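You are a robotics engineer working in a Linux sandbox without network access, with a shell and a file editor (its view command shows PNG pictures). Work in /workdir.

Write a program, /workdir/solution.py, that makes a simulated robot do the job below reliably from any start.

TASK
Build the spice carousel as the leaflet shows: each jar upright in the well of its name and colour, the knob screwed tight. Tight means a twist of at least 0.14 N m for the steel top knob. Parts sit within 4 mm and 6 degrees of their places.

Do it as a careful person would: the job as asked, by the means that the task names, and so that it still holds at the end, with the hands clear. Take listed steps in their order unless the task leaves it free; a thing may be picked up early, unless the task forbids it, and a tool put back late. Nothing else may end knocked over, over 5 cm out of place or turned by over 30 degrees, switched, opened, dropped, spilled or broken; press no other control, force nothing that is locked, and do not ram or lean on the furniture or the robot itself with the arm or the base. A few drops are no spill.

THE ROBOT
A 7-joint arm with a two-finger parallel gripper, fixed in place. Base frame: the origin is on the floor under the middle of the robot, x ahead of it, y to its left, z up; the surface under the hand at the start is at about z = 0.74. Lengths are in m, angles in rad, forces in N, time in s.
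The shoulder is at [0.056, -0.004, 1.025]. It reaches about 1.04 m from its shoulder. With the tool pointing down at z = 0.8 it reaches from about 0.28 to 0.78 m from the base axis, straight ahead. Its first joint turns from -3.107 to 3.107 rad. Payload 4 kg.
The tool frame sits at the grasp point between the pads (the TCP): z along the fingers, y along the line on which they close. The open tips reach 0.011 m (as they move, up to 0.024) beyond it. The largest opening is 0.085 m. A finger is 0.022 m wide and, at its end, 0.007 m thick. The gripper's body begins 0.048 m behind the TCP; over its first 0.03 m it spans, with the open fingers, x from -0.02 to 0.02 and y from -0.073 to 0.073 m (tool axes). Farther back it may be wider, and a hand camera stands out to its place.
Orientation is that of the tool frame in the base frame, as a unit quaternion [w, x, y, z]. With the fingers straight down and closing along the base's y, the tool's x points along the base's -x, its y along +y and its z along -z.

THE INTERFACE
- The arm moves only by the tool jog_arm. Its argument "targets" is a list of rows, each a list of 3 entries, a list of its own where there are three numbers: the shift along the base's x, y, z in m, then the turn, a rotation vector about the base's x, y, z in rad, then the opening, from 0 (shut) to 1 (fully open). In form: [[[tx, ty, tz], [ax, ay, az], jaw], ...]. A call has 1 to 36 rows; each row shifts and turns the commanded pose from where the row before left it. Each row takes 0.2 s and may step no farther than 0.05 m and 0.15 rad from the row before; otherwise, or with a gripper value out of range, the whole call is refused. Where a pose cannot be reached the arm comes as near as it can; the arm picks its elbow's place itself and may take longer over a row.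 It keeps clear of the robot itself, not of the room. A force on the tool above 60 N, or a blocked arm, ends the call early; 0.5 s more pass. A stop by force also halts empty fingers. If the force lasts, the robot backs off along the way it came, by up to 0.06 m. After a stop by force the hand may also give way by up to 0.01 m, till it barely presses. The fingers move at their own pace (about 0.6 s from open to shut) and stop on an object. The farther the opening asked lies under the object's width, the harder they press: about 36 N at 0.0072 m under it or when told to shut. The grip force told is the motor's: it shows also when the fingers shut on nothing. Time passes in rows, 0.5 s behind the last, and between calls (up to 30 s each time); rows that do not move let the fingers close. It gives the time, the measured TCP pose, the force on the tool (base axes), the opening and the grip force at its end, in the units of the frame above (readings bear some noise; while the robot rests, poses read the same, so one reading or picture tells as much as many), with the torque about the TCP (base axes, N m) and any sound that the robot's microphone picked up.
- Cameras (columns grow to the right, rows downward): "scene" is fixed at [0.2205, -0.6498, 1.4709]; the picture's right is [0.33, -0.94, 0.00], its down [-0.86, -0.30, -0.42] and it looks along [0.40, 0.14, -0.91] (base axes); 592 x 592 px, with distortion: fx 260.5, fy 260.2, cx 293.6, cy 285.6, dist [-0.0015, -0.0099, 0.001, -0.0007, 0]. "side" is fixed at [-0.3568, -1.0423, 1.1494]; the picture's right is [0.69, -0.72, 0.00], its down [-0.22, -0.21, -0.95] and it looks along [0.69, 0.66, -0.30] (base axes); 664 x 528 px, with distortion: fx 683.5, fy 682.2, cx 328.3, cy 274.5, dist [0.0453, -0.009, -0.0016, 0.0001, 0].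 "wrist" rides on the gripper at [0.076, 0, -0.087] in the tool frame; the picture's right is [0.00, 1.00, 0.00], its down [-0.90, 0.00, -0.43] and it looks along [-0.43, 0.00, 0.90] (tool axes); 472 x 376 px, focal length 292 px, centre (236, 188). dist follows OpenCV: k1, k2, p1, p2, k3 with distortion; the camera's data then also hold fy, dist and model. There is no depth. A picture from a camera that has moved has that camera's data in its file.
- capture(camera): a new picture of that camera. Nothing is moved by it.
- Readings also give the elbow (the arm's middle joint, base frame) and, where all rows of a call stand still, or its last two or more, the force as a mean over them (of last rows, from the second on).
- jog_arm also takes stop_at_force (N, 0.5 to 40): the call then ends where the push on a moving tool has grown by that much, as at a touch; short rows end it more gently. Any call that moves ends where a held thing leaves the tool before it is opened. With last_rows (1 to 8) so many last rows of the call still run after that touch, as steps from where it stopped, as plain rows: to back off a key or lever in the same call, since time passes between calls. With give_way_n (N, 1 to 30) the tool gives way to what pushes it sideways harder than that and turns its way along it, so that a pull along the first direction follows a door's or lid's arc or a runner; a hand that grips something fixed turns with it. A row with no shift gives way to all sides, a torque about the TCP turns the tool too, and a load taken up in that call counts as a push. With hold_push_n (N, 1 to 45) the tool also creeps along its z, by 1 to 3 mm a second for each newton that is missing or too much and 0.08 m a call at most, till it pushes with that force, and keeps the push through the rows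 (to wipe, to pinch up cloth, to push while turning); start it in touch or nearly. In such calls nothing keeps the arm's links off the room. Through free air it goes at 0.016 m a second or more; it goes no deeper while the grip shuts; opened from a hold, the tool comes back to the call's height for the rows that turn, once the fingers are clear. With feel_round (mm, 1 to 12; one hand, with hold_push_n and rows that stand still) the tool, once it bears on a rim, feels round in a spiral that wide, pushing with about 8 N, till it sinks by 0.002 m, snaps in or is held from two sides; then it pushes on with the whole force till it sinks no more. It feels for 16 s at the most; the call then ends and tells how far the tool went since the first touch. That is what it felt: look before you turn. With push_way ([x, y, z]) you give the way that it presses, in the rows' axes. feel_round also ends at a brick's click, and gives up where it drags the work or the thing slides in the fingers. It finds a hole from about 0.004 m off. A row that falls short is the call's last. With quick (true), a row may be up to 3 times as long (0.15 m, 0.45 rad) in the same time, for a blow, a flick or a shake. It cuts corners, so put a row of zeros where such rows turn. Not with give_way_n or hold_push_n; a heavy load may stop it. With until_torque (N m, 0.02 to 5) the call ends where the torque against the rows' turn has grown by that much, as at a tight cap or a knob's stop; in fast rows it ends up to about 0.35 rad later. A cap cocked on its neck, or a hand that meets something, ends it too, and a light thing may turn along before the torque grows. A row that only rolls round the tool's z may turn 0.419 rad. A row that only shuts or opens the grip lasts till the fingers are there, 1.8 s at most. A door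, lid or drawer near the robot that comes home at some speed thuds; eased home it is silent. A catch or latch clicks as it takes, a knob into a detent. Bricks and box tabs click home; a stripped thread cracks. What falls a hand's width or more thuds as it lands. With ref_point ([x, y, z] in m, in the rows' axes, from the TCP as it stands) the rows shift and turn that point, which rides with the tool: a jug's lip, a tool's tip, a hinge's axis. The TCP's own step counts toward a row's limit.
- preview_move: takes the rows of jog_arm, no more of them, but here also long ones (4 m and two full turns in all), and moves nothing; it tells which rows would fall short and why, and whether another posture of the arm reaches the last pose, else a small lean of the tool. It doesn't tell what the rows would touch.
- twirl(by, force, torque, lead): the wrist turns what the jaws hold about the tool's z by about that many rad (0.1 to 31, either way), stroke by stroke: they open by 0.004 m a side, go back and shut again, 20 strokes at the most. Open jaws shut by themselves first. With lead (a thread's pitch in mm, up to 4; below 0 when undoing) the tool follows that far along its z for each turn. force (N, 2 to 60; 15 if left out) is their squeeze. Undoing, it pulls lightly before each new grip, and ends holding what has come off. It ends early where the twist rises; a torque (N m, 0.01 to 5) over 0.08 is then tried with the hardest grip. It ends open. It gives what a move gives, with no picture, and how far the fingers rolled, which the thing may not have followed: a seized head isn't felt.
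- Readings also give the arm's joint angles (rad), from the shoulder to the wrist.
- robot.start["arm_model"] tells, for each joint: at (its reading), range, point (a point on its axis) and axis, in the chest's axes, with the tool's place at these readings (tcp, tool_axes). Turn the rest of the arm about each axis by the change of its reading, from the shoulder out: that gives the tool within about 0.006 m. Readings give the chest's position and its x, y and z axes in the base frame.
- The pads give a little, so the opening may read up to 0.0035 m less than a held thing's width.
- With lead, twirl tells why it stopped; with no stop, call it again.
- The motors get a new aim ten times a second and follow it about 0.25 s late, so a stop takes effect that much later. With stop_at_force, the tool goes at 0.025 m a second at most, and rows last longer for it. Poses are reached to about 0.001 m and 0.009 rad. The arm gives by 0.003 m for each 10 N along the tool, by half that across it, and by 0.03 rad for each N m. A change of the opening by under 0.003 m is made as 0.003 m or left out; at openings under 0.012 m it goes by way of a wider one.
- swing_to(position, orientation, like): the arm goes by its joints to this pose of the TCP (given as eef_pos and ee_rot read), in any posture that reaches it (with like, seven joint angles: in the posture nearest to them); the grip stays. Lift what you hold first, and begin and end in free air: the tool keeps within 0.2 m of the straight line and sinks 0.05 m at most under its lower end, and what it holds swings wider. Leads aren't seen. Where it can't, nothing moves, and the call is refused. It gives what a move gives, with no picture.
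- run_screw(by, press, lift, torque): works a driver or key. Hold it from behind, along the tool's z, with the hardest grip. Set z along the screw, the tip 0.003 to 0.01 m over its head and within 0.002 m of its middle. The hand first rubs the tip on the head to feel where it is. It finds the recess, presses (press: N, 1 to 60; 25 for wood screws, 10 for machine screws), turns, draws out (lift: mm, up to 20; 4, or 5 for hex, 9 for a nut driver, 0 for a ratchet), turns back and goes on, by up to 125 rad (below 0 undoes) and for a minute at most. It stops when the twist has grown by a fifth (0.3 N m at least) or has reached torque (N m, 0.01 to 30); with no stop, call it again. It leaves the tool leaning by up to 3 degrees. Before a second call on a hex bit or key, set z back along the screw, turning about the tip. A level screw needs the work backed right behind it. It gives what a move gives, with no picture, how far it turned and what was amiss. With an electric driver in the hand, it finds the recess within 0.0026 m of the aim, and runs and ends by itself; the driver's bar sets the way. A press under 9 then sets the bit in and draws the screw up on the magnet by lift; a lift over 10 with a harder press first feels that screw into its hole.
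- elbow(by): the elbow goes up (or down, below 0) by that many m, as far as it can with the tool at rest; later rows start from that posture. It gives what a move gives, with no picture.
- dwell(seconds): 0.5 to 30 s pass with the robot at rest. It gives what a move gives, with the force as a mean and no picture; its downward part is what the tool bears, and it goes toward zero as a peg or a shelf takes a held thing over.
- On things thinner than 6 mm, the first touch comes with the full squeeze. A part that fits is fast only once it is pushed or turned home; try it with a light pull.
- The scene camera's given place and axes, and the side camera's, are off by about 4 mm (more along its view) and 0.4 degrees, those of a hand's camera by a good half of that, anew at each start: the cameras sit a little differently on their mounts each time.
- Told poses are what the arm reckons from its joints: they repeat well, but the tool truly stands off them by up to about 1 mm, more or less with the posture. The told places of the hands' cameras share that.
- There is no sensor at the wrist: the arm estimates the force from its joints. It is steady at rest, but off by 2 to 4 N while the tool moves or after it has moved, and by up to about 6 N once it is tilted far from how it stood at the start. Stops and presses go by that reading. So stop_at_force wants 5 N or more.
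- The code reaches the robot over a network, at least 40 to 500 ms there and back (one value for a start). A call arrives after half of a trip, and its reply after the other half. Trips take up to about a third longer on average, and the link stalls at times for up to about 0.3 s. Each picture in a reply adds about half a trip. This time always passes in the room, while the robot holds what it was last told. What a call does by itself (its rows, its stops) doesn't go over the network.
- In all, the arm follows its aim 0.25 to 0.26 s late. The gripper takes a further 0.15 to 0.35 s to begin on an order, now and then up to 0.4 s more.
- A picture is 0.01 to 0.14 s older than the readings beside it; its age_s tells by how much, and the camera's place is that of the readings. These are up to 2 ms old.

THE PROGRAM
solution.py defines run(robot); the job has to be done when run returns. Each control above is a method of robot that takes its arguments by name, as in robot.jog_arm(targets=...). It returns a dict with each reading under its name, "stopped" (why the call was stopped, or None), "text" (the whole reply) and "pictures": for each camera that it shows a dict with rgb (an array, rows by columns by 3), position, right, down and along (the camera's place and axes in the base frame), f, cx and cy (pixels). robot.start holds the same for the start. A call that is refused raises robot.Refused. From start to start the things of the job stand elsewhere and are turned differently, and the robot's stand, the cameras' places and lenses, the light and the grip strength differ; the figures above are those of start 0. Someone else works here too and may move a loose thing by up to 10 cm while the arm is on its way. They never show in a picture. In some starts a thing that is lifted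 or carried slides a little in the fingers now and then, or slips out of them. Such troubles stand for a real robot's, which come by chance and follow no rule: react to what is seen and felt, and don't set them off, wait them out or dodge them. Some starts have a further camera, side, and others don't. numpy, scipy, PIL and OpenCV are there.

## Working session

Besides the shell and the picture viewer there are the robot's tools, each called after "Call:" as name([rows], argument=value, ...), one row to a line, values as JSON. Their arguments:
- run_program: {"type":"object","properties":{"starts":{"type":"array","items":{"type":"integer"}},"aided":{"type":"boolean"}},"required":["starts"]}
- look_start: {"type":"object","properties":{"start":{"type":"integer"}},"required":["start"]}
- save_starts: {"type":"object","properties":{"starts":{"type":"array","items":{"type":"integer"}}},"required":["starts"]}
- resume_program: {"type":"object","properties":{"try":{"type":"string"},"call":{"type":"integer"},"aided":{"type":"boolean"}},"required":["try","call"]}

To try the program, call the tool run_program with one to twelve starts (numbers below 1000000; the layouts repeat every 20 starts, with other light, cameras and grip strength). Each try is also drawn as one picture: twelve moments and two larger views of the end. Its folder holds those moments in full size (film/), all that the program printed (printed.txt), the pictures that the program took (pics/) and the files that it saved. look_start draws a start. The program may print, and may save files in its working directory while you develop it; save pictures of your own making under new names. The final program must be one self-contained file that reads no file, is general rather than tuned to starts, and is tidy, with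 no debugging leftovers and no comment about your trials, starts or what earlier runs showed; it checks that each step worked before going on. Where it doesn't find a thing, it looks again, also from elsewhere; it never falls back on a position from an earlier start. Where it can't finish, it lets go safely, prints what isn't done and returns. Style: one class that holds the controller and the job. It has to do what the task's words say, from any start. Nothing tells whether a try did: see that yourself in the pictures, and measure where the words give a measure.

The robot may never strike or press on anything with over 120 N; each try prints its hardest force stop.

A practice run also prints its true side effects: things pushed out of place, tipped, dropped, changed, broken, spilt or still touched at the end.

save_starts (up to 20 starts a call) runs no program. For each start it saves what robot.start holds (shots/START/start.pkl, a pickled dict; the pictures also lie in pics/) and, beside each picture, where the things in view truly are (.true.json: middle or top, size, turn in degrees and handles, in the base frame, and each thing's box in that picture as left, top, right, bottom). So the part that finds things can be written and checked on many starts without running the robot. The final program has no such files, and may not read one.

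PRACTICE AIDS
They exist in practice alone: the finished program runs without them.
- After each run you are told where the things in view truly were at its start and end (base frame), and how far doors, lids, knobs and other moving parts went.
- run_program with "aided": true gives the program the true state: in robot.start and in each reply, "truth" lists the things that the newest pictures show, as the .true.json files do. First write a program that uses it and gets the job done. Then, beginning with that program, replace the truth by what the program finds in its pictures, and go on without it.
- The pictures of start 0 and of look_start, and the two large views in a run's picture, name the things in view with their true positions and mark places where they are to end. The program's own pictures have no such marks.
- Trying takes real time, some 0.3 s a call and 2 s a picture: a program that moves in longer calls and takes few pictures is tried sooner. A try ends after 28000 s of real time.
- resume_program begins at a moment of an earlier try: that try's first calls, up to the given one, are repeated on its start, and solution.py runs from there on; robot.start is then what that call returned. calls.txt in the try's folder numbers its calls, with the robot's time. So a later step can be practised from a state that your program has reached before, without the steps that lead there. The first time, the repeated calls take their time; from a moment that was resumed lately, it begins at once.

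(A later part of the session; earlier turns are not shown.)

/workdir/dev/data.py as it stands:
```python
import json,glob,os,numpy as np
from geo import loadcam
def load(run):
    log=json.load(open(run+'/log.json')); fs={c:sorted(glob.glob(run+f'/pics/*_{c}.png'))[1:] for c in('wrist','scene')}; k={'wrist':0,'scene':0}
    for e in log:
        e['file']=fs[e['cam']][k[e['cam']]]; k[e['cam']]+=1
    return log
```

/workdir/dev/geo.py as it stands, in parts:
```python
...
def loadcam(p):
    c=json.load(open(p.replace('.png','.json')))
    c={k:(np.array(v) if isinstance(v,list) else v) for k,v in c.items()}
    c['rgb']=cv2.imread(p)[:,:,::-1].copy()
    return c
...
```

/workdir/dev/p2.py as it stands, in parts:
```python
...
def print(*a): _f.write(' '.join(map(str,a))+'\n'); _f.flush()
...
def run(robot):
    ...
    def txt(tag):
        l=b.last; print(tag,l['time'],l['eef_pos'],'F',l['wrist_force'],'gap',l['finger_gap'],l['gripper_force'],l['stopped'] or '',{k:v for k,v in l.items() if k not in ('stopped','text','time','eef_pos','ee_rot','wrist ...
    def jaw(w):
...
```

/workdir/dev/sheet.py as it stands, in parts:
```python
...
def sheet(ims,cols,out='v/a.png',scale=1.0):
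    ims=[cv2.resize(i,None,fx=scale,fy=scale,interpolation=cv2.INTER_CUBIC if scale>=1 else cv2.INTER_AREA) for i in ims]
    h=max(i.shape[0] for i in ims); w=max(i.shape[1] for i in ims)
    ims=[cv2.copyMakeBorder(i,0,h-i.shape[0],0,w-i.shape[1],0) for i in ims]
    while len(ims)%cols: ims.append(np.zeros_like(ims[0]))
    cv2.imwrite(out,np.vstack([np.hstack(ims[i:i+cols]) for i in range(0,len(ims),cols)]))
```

View /workdir/v/a.png

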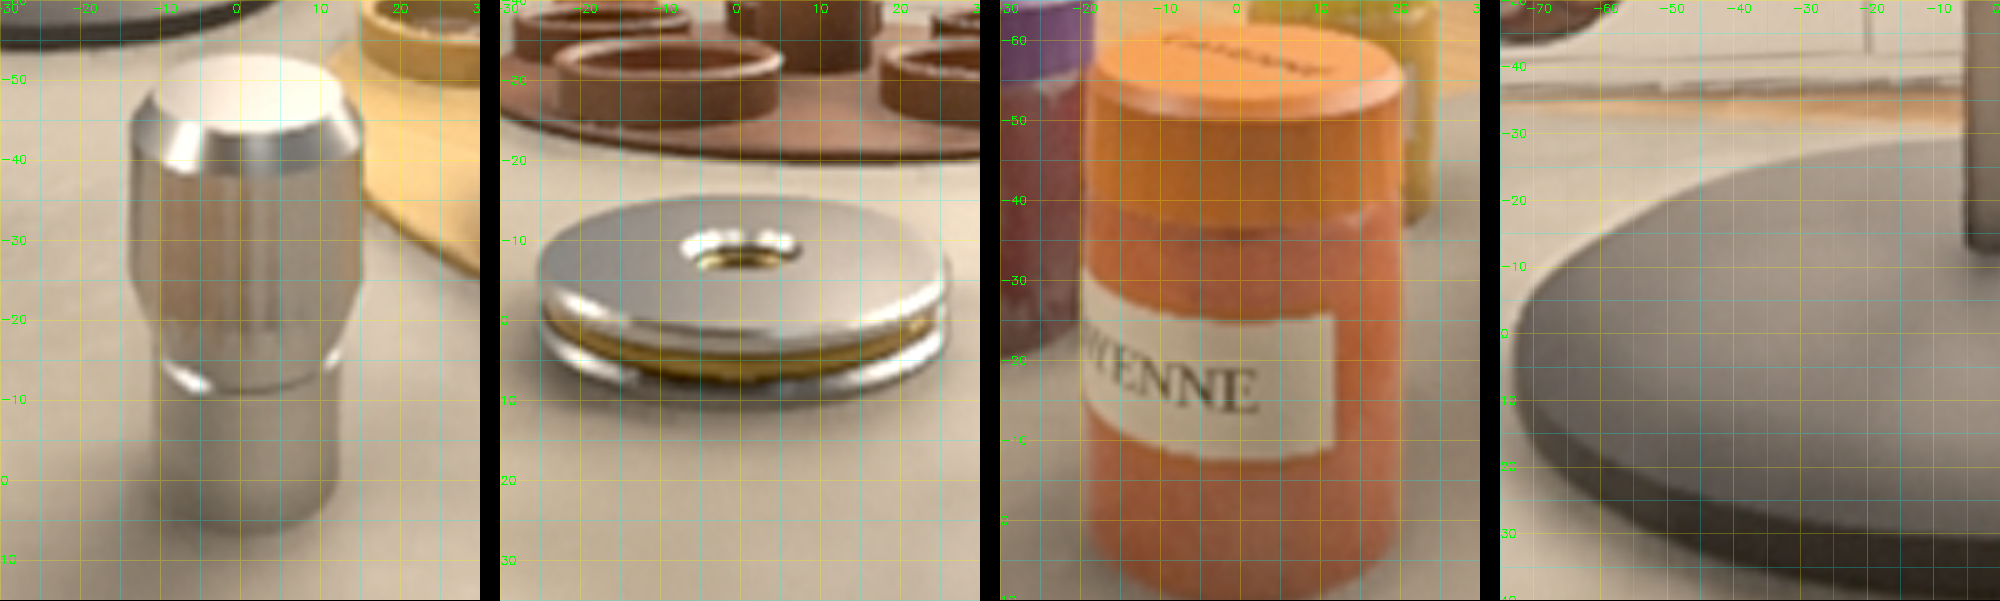

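```bash
cd /workdir; cat > dev/vision.py <<'E'
"""Builds the spice carousel: bearing, walnut tier, five jars, spacer, bamboo tier, four jars, knob.

Every part is a solid of revolution of known size. Its pose is found by fitting the edges of
that model to camera pictures, on the board, in the fingers and at its place on the carousel.
"""
import math
from types import SimpleNamespace as Record

import cv2
import numpy as np
from scipy.optimize import linear_sum_assignment
from scipy.sparse import coo_matrix
from scipy.sparse.csgraph import dijkstra
from scipy.spatial.transform import Rotation

MM = 0.001
EAST, NORTH, UP = np.eye(3)


# ---------------------------------------------------------------- geometry

def unit(v):
    return v / np.linalg.norm(v)


def turn(vector):
    return Rotation.from_rotvec(np.array(vector, float)).as_matrix()


def turn_between(start, goal):
    """The rotation vector, in base axes, that takes one orientation to another."""
    return Rotation.from_matrix(goal @ start.T).as_rotvec()


def heading(angle):
    return np.array([math.cos(angle), math.sin(angle), 0.0])


def bearing_of(vector):
    return math.atan2(vector[1], vector[0])


def wrap(angle):
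    return (angle + math.pi) % (2 * math.pi) - math.pi


def flat_distance(a, b):
    return math.hypot(a[0] - b[0], a[1] - b[1])


def pointing(axis):
    """The least rotation that takes the vertical to the given axis."""
    side = np.cross(UP, axis)
    size = np.linalg.norm(side)
    return turn((side / size if size > 1e-9 else EAST) * math.atan2(size, axis[2]))


def lean_of(part):
    return math.acos(min(1.0, max(-1.0, part.rot[2, 2])))


def square(half, step):
    """Level offsets that cover a square."""
    ticks = np.arange(-int(half / step), int(half / step) + 1) * step
    return np.array([[x, y, 0.0] for x in ticks for y in ticks])


# ---------------------------------------------------------------- the parts (sizes in mm)

def ring(x, y, radius, z):
    angle = np.linspace(0, 2 * math.pi, 96 if radius > 40 else 48, endpoint=False)
    return MM * np.c_[x + radius * np.cos(angle), y + radius * np.sin(angle), np.full(len(angle), z)]


def make_shape(solids, creases=(), wells=()):
    """solids: (x, y, bore radius, convex profile of (radius, height)); creases: (x, y, radius, height)."""
    drums = MM * np.array([[x, y, max(r for r, _ in profile), bore, profile[0][1], profile[-1][1]]
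                           for x, y, bore, profile in solids])
    return Record(solids=[np.vstack([ring(x, y, r, z) for r, z in profile]) for x, y, _, profile in solids],
                  creases=[ring(*crease) for crease in creases], drums=drums,
                  radius=drums[:, 2].max(), height=drums[:, 5].max(),
                  wells=[MM * np.array([x, y, 4.0]) for x, y in wells])


def make_tier(count):
    wells = [60 * heading(2 * math.pi * k / count)[:2] for k in range(count)]
    solids = [(0, 0, 6.3, [(86, 0), (86, 3.5)]), (0, 0, 6.3, [(15, 3.5), (15, 32)])]
    solids += [(x, y, 20.7, [(24.2, 3.5), (24.2, 14)]) for x, y in wells]
    creases = [(0, 0, 6.2, 32)]
    for x, y in wells:
        creases += [(x, y, 20.7, 14), (x, y, 19, 4.1)]
    return make_shape(solids, creases, wells)


def make_board(length, width):
    corners = MM * np.array([[1, 1, 0], [-1, 1, 0], [-1, -1, 0], [1, -1, 0]]) * [length / 2, width / 2, 0]
    return Record(solids=[], creases=[corners], drums=np.zeros((0, 6)), wells=[], half=corners[0, :2],
                  radius=np.linalg.norm(corners[0]), height=0.0)


BOARD = make_board(880, 320)
BASE = make_shape([(0, 0, 0, [(70, 0), (70, 7), (30, 14)]), (0, 0, 0, [(6, 14), (6, 139), (4, 141)]),
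                   (0, 0, 0, [(4, 141), (4, 152), (3, 153)])])
BEARING = make_shape([(0, 0, 6.3, [(24.8, 0), (25.7, 1), (25.7, 8), (24.8, 9)])], [(0, 0, 7.6, 9)])
SPACER = make_shape([(0, 0, 6.3, [(12.3, 0), (12.3, 52)])], [(0, 0, 6.3, 52), (0, 0, 6.3, 0)])
KNOB = make_shape([(0, 0, 0, [(11.7, 17), (14.7, 26), (14.7, 43.5), (11.8, 48)]),
                   (0, 0, 0, [(11.7, 0), (11.7, 17)])], [(0, 0, 11.8, 48)])
JAR = make_shape([(0, 0, 0, [(18.5, 0), (19.7, 1.5), (19.9, 56), (18.3, 58)])])
WALNUT, BAMBOO = make_tier(5), make_tier(4)
BARE_TIER = make_shape([(0, 0, 6.3, [(86, 0), (86, 3.5)]), (0, 0, 6.3, [(15, 3.5), (15, 32)])])


def make_part(name, shape, pos, rot=None):
    return Record(name=name, shape=shape, pos=np.array(pos, float), rot=np.eye(3) if rot is None else rot)


def middle(part):
    return part.pos + part.rot[:, 2] * part.shape.height / 2


# ---------------------------------------------------------------- the hand

def tip_reach(gap):
    """How far the finger tips stand beyond the TCP at this opening."""
    return math.sqrt(0.05715 ** 2 - (gap / 2 - 0.0054) ** 2) - 0.0325


def hand_blocks(gap):
    """The hand as prisms in the tool frame: (x from, x to, four y-z corners), the fingers first."""
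    h, t = gap / 2 / MM, tip_reach(gap) / MM
    blocks = []
    for s in (1, -1):
        for x, corners in ((11, [(h, t), (h + 7, t), (h + 7, t - 38), (h, t - 38)]),
                           (11, [(h + 7, t - 6), (h + 13, t - 6), (h + 13, t - 38), (h + 7, t - 38)]),
                           (15, [(h, t - 36), (h + 15, t - 36), (h + 33, t - 44), (h, t - 50)]),
                           (20, [(h, t - 39), (h + 33, t - 44), (73, -80), (6, -65)])):
            blocks.append((-x, x, [(s * y, z) for y, z in corners]))
    for x0, x1, y, z0, z1 in ((-20, 20, 20, -48, -95), (-38, 38, 38, -95, -200), (-53, -30, 15, -82, -121),
                              (66, 99, 13, -82, -116), (35, 70, 6, -103, -126), (35, 79, 47, -137, -166)):
        blocks.append((x0, x1, [(-y, z0), (y, z0), (y, z1), (-y, z1)]))
    return [MM * np.array([[[x, y, z] for y, z in corners] for x in (x0, x1)]) for x0, x1, corners in blocks]


# ---------------------------------------------------------------- pictures

def make_view(picture, hand=None):
    """A picture ready for edge fitting; hand is the tool's (place, axes, opening) for the wrist camera."""
    rgb = np.asarray(picture["rgb"], np.float32)[:, :, :3]
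    image = cv2.GaussianBlur(rgb, (0, 0), 0.7)
    gx, gy = cv2.Sobel(image, -1, 1, 0) / 8, cv2.Sobel(image, -1, 0, 1) / 8
    power = (gx * gx + gy * gy).sum(2)
    faint = max(2.0, 1.5 * math.sqrt(np.percentile(power, 30)))
    field = np.dstack([(gx * gx - gy * gy).sum(2), 2 * (gx * gy).sum(2)]) / (power + 2 * faint ** 2)[:, :, None]
    view = Record(rgb=rgb, image=image, field=cv2.GaussianBlur(field, (0, 0), 0.6), faint=faint, hand=hand,
                  told_pos=np.array(picture["position"], float),
                  told_axes=np.array([picture[k] for k in ("right", "down", "along")], float),
                  focal=np.array([picture["f"], picture.get("fy", picture["f"])], float),
                  centre=np.array([picture["cx"], picture["cy"]], float) - 0.5,
                  dist=np.array(picture.get("dist", np.zeros(5)), float),
                  clear=np.zeros(rgb.shape[:2], np.uint8))
    view.clear[3:-3, 3:-3] = 1
    return view


def aim(view, mount):
    """Sets the camera's pose: the told one, shifted and turned in the camera's axes by the mount's error."""
    view.pos = view.told_pos + mount[:3] @ view.told_axes
    view.axes = turn(mount[3:]).T @ view.told_axes


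def project(view, points):
    local = (points - view.pos) @ view.axes.T
    flat = np.clip(local[..., :2] / np.maximum(local[..., 2:], 0.01), -1.8, 1.8)
    if view.dist.any():
        k1, k2, p1, p2, k3 = view.dist
        x, y = flat[..., 0], flat[..., 1]
        r2 = x * x + y * y
        radial = 1 + r2 * (k1 + r2 * (k2 + r2 * k3))
        flat = np.stack([x * radial + 2 * p1 * x * y + p2 * (r2 + 2 * x * x),
                         y * radial + 2 * p2 * x * y + p1 * (r2 + 2 * y * y)], -1)
    return flat * view.focal + view.centre


def pixels(view, uv):
    rows, columns = view.clear.shape
    return (np.clip(uv[..., 1] + 0.5, 0, rows - 1).astype(np.intp),
            np.clip(uv[..., 0] + 0.5, 0, columns - 1).astype(np.intp))


def blot(view, points, mask, margin=2):
    """Takes the outline of a convex body, and a margin of pixels round it, out of a mask."""
    hull = cv2.convexHull(np.round(project(view, points)).astype(np.int32))
    cv2.fillConvexPoly(mask, hull, 0)
    cv2.polylines(mask, [hull], True, 0, 2 * margin + 1)


def hide_fingers(view):
    place, axes, gap = view.hand
    for block in hand_blocks(gap)[:9]:
        blot(view, block.reshape(-1, 3) @ axes.T + place, view.clear)


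def hidden_by(part, points, eye, own=None):
    """Which points the part hides from the eye; own tells the solid on whose outline each point lies."""
    start, end = (points - part.pos) @ part.rot, (eye - part.pos) @ part.rot
    ray = (end - start)[:, None]
    drums = part.shape.drums
    slack = -0.4 * MM if own is not None else 0.6 * MM
    rise = np.where(np.abs(ray[..., 2]) < 1e-9, 1e-9, ray[..., 2])
    low, high = (drums[:, 4] - slack - start[:, 2:]) / rise, (drums[:, 5] + slack - start[:, 2:]) / rise
    enter, leave = np.maximum(np.minimum(low, high), 0), np.minimum(np.maximum(low, high), 1)
    off, run = start[:, None, :2] - drums[:, :2], ray[..., :2]
    nearest = np.clip(-(off * run).sum(2) / ((run * run).sum(2) + 1e-12), enter, leave)
    near, first, last = (np.linalg.norm(off + t[..., None] * run, axis=2) for t in (nearest, enter, leave))
    hit = (leave > enter) & (near < drums[:, 2] + slack) & (np.maximum(first, last) > drums[:, 3] - slack)
    if own is not None:
        hit &= own[:, None] != np.arange(len(drums))
    return hit.any(1)


def edges_of(part, view, others=(), spacing=3.0):
    """Points on the edges that the part shows to the camera, and each edge's normal in the picture."""
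    points, normals, own = [], [], []
    count = len(part.shape.solids)
    for index, loop in enumerate(part.shape.solids + part.shape.creases):
        loop = loop @ part.rot.T + part.pos
        uv = project(view, loop)
        order = cv2.convexHull(uv.astype(np.float32), returnPoints=False)[:, 0]
        order = np.append(order, order[0])
        steps = np.diff(uv[order], axis=0)
        lengths = np.hypot(steps[:, 0], steps[:, 1]) + 1e-9
        ends = np.cumsum(lengths)
        marks = np.arange(spacing / 2, ends[-1], spacing)
        k = np.searchsorted(ends, marks)
        back = ((ends[k] - marks) / lengths[k])[:, None]
        points.append(loop[order[k]] * back + loop[order[k + 1]] * (1 - back))
        normals.append(steps[k, ::-1] * [1, -1] / lengths[k, None])
        own.append(np.full(len(k), index if index < count else -1))
    points, normals, own = np.vstack(points), np.vstack(normals), np.concatenate(own)
    shown = ~hidden_by(part, points, view.pos, own)
    for other in others:
        if other is not part and len(other.shape.drums):
            shown &= ~hidden_by(other, points, view.pos)
    return points[shown], normals[shown]


def open_edges(part, view, others):
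    points, normals = edges_of(part, view, others)
    keep = view.clear[pixels(view, project(view, points))] > 0
    return points[keep], normals[keep]


def edge_offsets(view, uv, normals, reach):
    """How far along each normal the nearest strong edge lies, in pixels, and that edge's weight."""
    ticks = np.arange(-reach - 1, reach + 1.01, 0.5)
    grid = (uv[:, None] + ticks[:, None] * normals[:, None]).astype(np.float32)
    profile = cv2.remap(view.image, grid[..., 0], grid[..., 1], cv2.INTER_CUBIC, borderMode=cv2.BORDER_REPLICATE)
    slope, ticks = np.linalg.norm(profile[:, 2:] - profile[:, :-2], axis=2), ticks[1:-1]
    before, at, after = slope[:, :-2], slope[:, 1:-1], slope[:, 2:]
    merit = np.sqrt(at) * np.exp(-0.5 * (ticks[1:-1] / reach) ** 2) * ((at >= before) & (at > after))
    rows, best = np.arange(len(uv)), merit.argmax(1)
    before, at, after = before[rows, best], at[rows, best], after[rows, best]
    offset = ticks[1:-1][best] + 0.25 * (before - after) / np.minimum(before - 2 * at + after, -1e-6)
    offset = np.clip(offset, -reach - 0.5, reach + 0.5)
    along = view.field[pixels(view, uv + offset[:, None] * normals)]
    agree = (along * doubled(normals)).sum(1) > 0.7 * np.linalg.norm(along, axis=1)
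    return offset, (merit[rows, best] > 0) * agree * at ** 2 / (at ** 2 + (2 * view.faint) ** 2)


def doubled(normals):
    return np.c_[normals[:, 0] ** 2 - normals[:, 1] ** 2, 2 * normals[:, 0] * normals[:, 1]]


def support(part, views, others=()):
    """The share of the part's open edges that the pictures bear out, and how many were open to view."""
    borne, count = 0.0, 0
    for view in views:
        points, normals = open_edges(part, view, others)
        if len(points):
            offset, weight = edge_offsets(view, project(view, points), normals, 1.5)
            borne += (np.minimum(1.0, 1.5 * weight) * np.exp(-0.5 * (offset / 0.9) ** 2)).sum()
            count += len(points)
    return borne / max(count, 1), count


def scan(part, views, offsets, others=(), masks=None, samples=60):
    """How well the part's edges match the pictures when it is shifted by each of the offsets."""
    total, count = np.zeros(len(offsets)), np.zeros(len(offsets))
    for index, view in enumerate(views):
        size = part.shape.radius * view.focal[0] / np.linalg.norm(middle(part) - view.pos)
        uv = project(view, middle(part) + offsets)
        if (np.abs(uv - view.centre) > view.centre + size).any(1).all():
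            continue
        points, normals = edges_of(part, view, others, max(1.5, 9 * size / samples))
        at = pixels(view, project(view, points + offsets[:, None]))
        usable = (view.clear if masks is None else masks[index])[at]
        share = len(points) + 1e-9
        total += (np.einsum("mnk,nk->mn", view.field[at], doubled(normals)) * usable).sum(1) / share
        count += usable.sum(1) / share
    return total / np.maximum(count + 0.1, 0.8)


def freedom(parts, shift=(0, 0, 0), spin=(0, 0, 0), spread=0.01):
    """One way in which parts may move in a fit (a turn is about the first one's middle), and how far."""
    return Record(parts=parts, shift=np.array(shift, float), spin=np.array(spin, float), spread=spread)


def sliding(part, spread=0.01):
    ways = [freedom([part], EAST, spread=spread), freedom([part], NORTH, spread=spread)]
    if part.shape.wells or part.shape is BOARD:
        ways.append(freedom([part], spin=UP, spread=0.1))
    return ways


def tipping(part, rise, lean):
    return [freedom([part], UP, spread=rise)] + [freedom([part], spin=part.rot[:, k], spread=lean) for k in (0, 1)]


def refine(views, ways, others=(), mount=None, reaches=(3, 2, 1.5, 1.5, 1.5)):
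    """Moves the parts along the given ways, and corrects the camera's mount if given, till the edges fit."""
    parts = list({id(part): part for way in ways for part in way.parts}.values())
    spreads = np.array([way.spread for way in ways] + ([3 * MM] * 3 + [0.007] * 3) * (mount is not None))
    moved = np.zeros(len(spreads))
    for reach in reaches:
        rows, offsets, weights = [np.zeros((0, len(spreads)))], [np.zeros(0)], [np.zeros(0)]
        for view in views:
            for part in parts:
                points, normals = open_edges(part, view, others)
                if not len(points):
                    continue
                uv = project(view, points)
                pull = np.stack([((project(view, points + 1e-5 * e) - uv) * normals).sum(1) / 1e-5
                                 for e in np.eye(3)], 1)
                row = np.zeros((len(points), len(spreads)))
                for column, way in enumerate(ways):
                    if any(part is one for one in way.parts):
                        speed = way.shift + np.cross(way.spin, points - middle(way.parts[0]))
                        row[:, column] = (pull * speed).sum(1)
                if mount is not None:
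                    row[:, -6:] = -np.c_[pull @ view.axes.T, np.cross(points - view.pos, pull) @ view.axes.T]
                offset, weight = edge_offsets(view, uv, normals, reach)
                rows.append(row)
                offsets.append(offset)
                weights.append(weight)
        rows, offsets, weights = np.vstack(rows), np.concatenate(offsets), np.concatenate(weights)
        step = np.zeros(len(spreads))
        for scale in (reach, 0.6 * reach, 0.35 * reach, 0.35 * reach):
            robust = weights / (1 + ((offsets - rows @ step) / scale) ** 2) ** 2
            step = np.linalg.solve(rows.T @ (rows * robust[:, None]) + np.diag(spreads ** -2.0),
                                   rows.T @ (offsets * robust) - moved / spreads ** 2)
        moved += step
        for way, amount in zip(ways, step):
            pivot, spin = middle(way.parts[0]), turn(way.spin * amount)
            for part in way.parts:
                part.pos, part.rot = pivot + spin @ (part.pos - pivot) + way.shift * amount, spin @ part.rot
        if mount is not None:
            mount += step[-6:]
            for view in views:
                aim(view, mount)
    return moved
E
cat > dev/tv.py <<'E'
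import sys,time; sys.path.insert(0,'dev')
from vision import *
import vision as V
from data import load; from geo import loadcam; from sheet import sheet
def q2R(q): return Rotation.from_quat([q[1],q[2],q[3],q[0]]).as_matrix()
def view_of(e,mount):
    v=make_view(loadcam(e['file']),(np.array(e['p']),q2R(e['q']),e['gap']) if e['cam']=='wrist' else None); aim(v,mount)
    if v.hand: hide_fingers(v)
    return v
SH={'carousel base':BASE,'steel bearing':BEARING,'walnut tier':WALNUT,'bamboo tier':BAMBOO,'black spacer':SPACER,'steel top knob':KNOB}
def parts_of(T):
    out=[]
    for n,t in T.items():
        if 'board' in n: continue
        s=SH.get(n,JAR); out.append(make_part(n,s,[*t['centre'][:2],t['foot_top_z'][0]],turn(UP*np.radians(t['yaw']-90))))
    return out
def draw(v,parts,k=2):
    im=cv2.resize(v.rgb.astype(np.uint8)[:,:,::-1],None,fx=k,fy=k,interpolation=cv2.INTER_CUBIC)
    c,_=cv2.findContours(cv2.resize(v.clear,None,fx=k,fy=k),cv2.RETR_LIST,cv2.CHAIN_APPROX_SIMPLE); cv2.drawContours(im,c,-1,(255,0,255),1)
    for p in parts:
        P,n=open_edges(p,v,parts)
        for u in project(v,P): cv2.circle(im,tuple(int(x) for x in np.round((u+0.5)*k-0.5)),0 if k<2 else 1,(0,255,0),-1)
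    return im
def calibrated(s):
    L=load(f'runs/005_start{s}'); mount=np.zeros(6)
    E=[e for e in L if e['tag'] in('survey','calib')]; views=[view_of(e,mount) for e in E]; parts=parts_of(E[0]['truth'])
    ways=[w for p in parts for w in sliding(p)]+[freedom(parts,UP)]
    refine(views,ways,parts,mount,(6,5,4,3,2,1.5,1.5,1.5))
    return L,E,views,parts,mount
if __name__=='__main__':
  import pickle
  for s in [1,2,3,7,13,16]:
    t0=time.time(); L,E,views,parts,mount=calibrated(s); ref=parts_of(E[0]['truth'])
    d=np.array([p.pos-r.pos for p,r in zip(parts,ref)])*1000
    print(s,round(time.time()-t0,1),(mount*1000).round(1),'mean',d.mean(0).round(2),'sd',d.std(0).round(2),' '.join('%s%.2f'%(p.name[:4]+p.name.split()[-1][0],support(p,views,parts)[0]) for p in parts))
    pickle.dump((mount,[(p.name,p.pos,p.rot) for p in parts]),open(f'dev/cal{s}.pkl','wb'))
  sheet([draw(views[i],parts) for i in (1,4,5,7)],2)
E
python3 dev/tv.py
```

```text
1 3.6 [ 0.6 -1.8 -5.5 -2.8  3.  -0.7] mean [ 0.72 -0.43  1.4 ] sd [0.39 0.43 0.  ] carob0.76 steeb0.76 chilj0.88 cayej0.86 turmj0.77 sumaj0.81 peppj0.80 walnt0.64 thymj0.81 junij0.84 saltj0.72 clovj0.88 bambt0.71 blacs0.80 steek0.69
2 3.2 [ 0.4  0.3 -0.5  1.9  1.2  1. ] mean [-0.3  -0.08  1.8 ] sd [0.34 0.34 0.  ] carob0.80 steeb0.74 chilj0.94 cayej0.84 turmj0.87 sumaj0.92 peppj0.85 walnt0.72 thymj0.84 junij0.84 saltj0.80 clovj0.88 bambt0.75 blacs0.85 steek0.73
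3 3.2 [ 0.1  0.9  2.5 -1.1  5.2  4.4] mean [-0.1  -0.25  1.68] sd [0.43 0.38 0.  ] carob0.76 steeb0.74 chilj0.89 cayej0.87 turmj0.83 sumaj0.91 peppj0.75 walnt0.73 thymj0.79 junij0.84 saltj0.78 clovj0.86 bambt0.73 blacs0.83 steek0.72
7 3.1 [ 1.5  0.1 -2.6  0.6 -1.  -0.3] mean [ 0.13 -0.02  0.99] sd [0.34 0.42 0.  ] carob0.83 steeb0.78 chilj0.95 cayej0.90 turmj0.76 sumaj0.85 peppj0.82 walnt0.70 thymj0.83 junij0.89 saltj0.79 clovj0.91 bambt0.75 blacs0.83 steek0.74
13 3.6 [-2.7  2.6  0.6  0.7 -1.6 -1.9] mean [0.57 0.81 0.93] sd [0.8 0.5 0. ] carob0.76 steeb0.78 chilj0.90 cayej0.83 turmj0.74 sumaj0.85 peppj0.72 walnt0.67 thymj0.80 junij0.86 saltj0.75 clovj0.80 bambt0.71 blacs0.78 steek0.68
16 3.2 [ 0.2  0.1 -2.9 -0.6  3.5  4.6] mean [ 0.81 -0.49  1.4 ] sd [0.45 0.37 0.  ] carob0.80 steeb0.76 chilj0.93 cayej0.88 turmj0.84 sumaj0.88 peppj0.83 walnt0.73 thymj0.85 junij0.86 saltj0.78 clovj0.89 bambt0.76 blacs0.86 steek0.72
```

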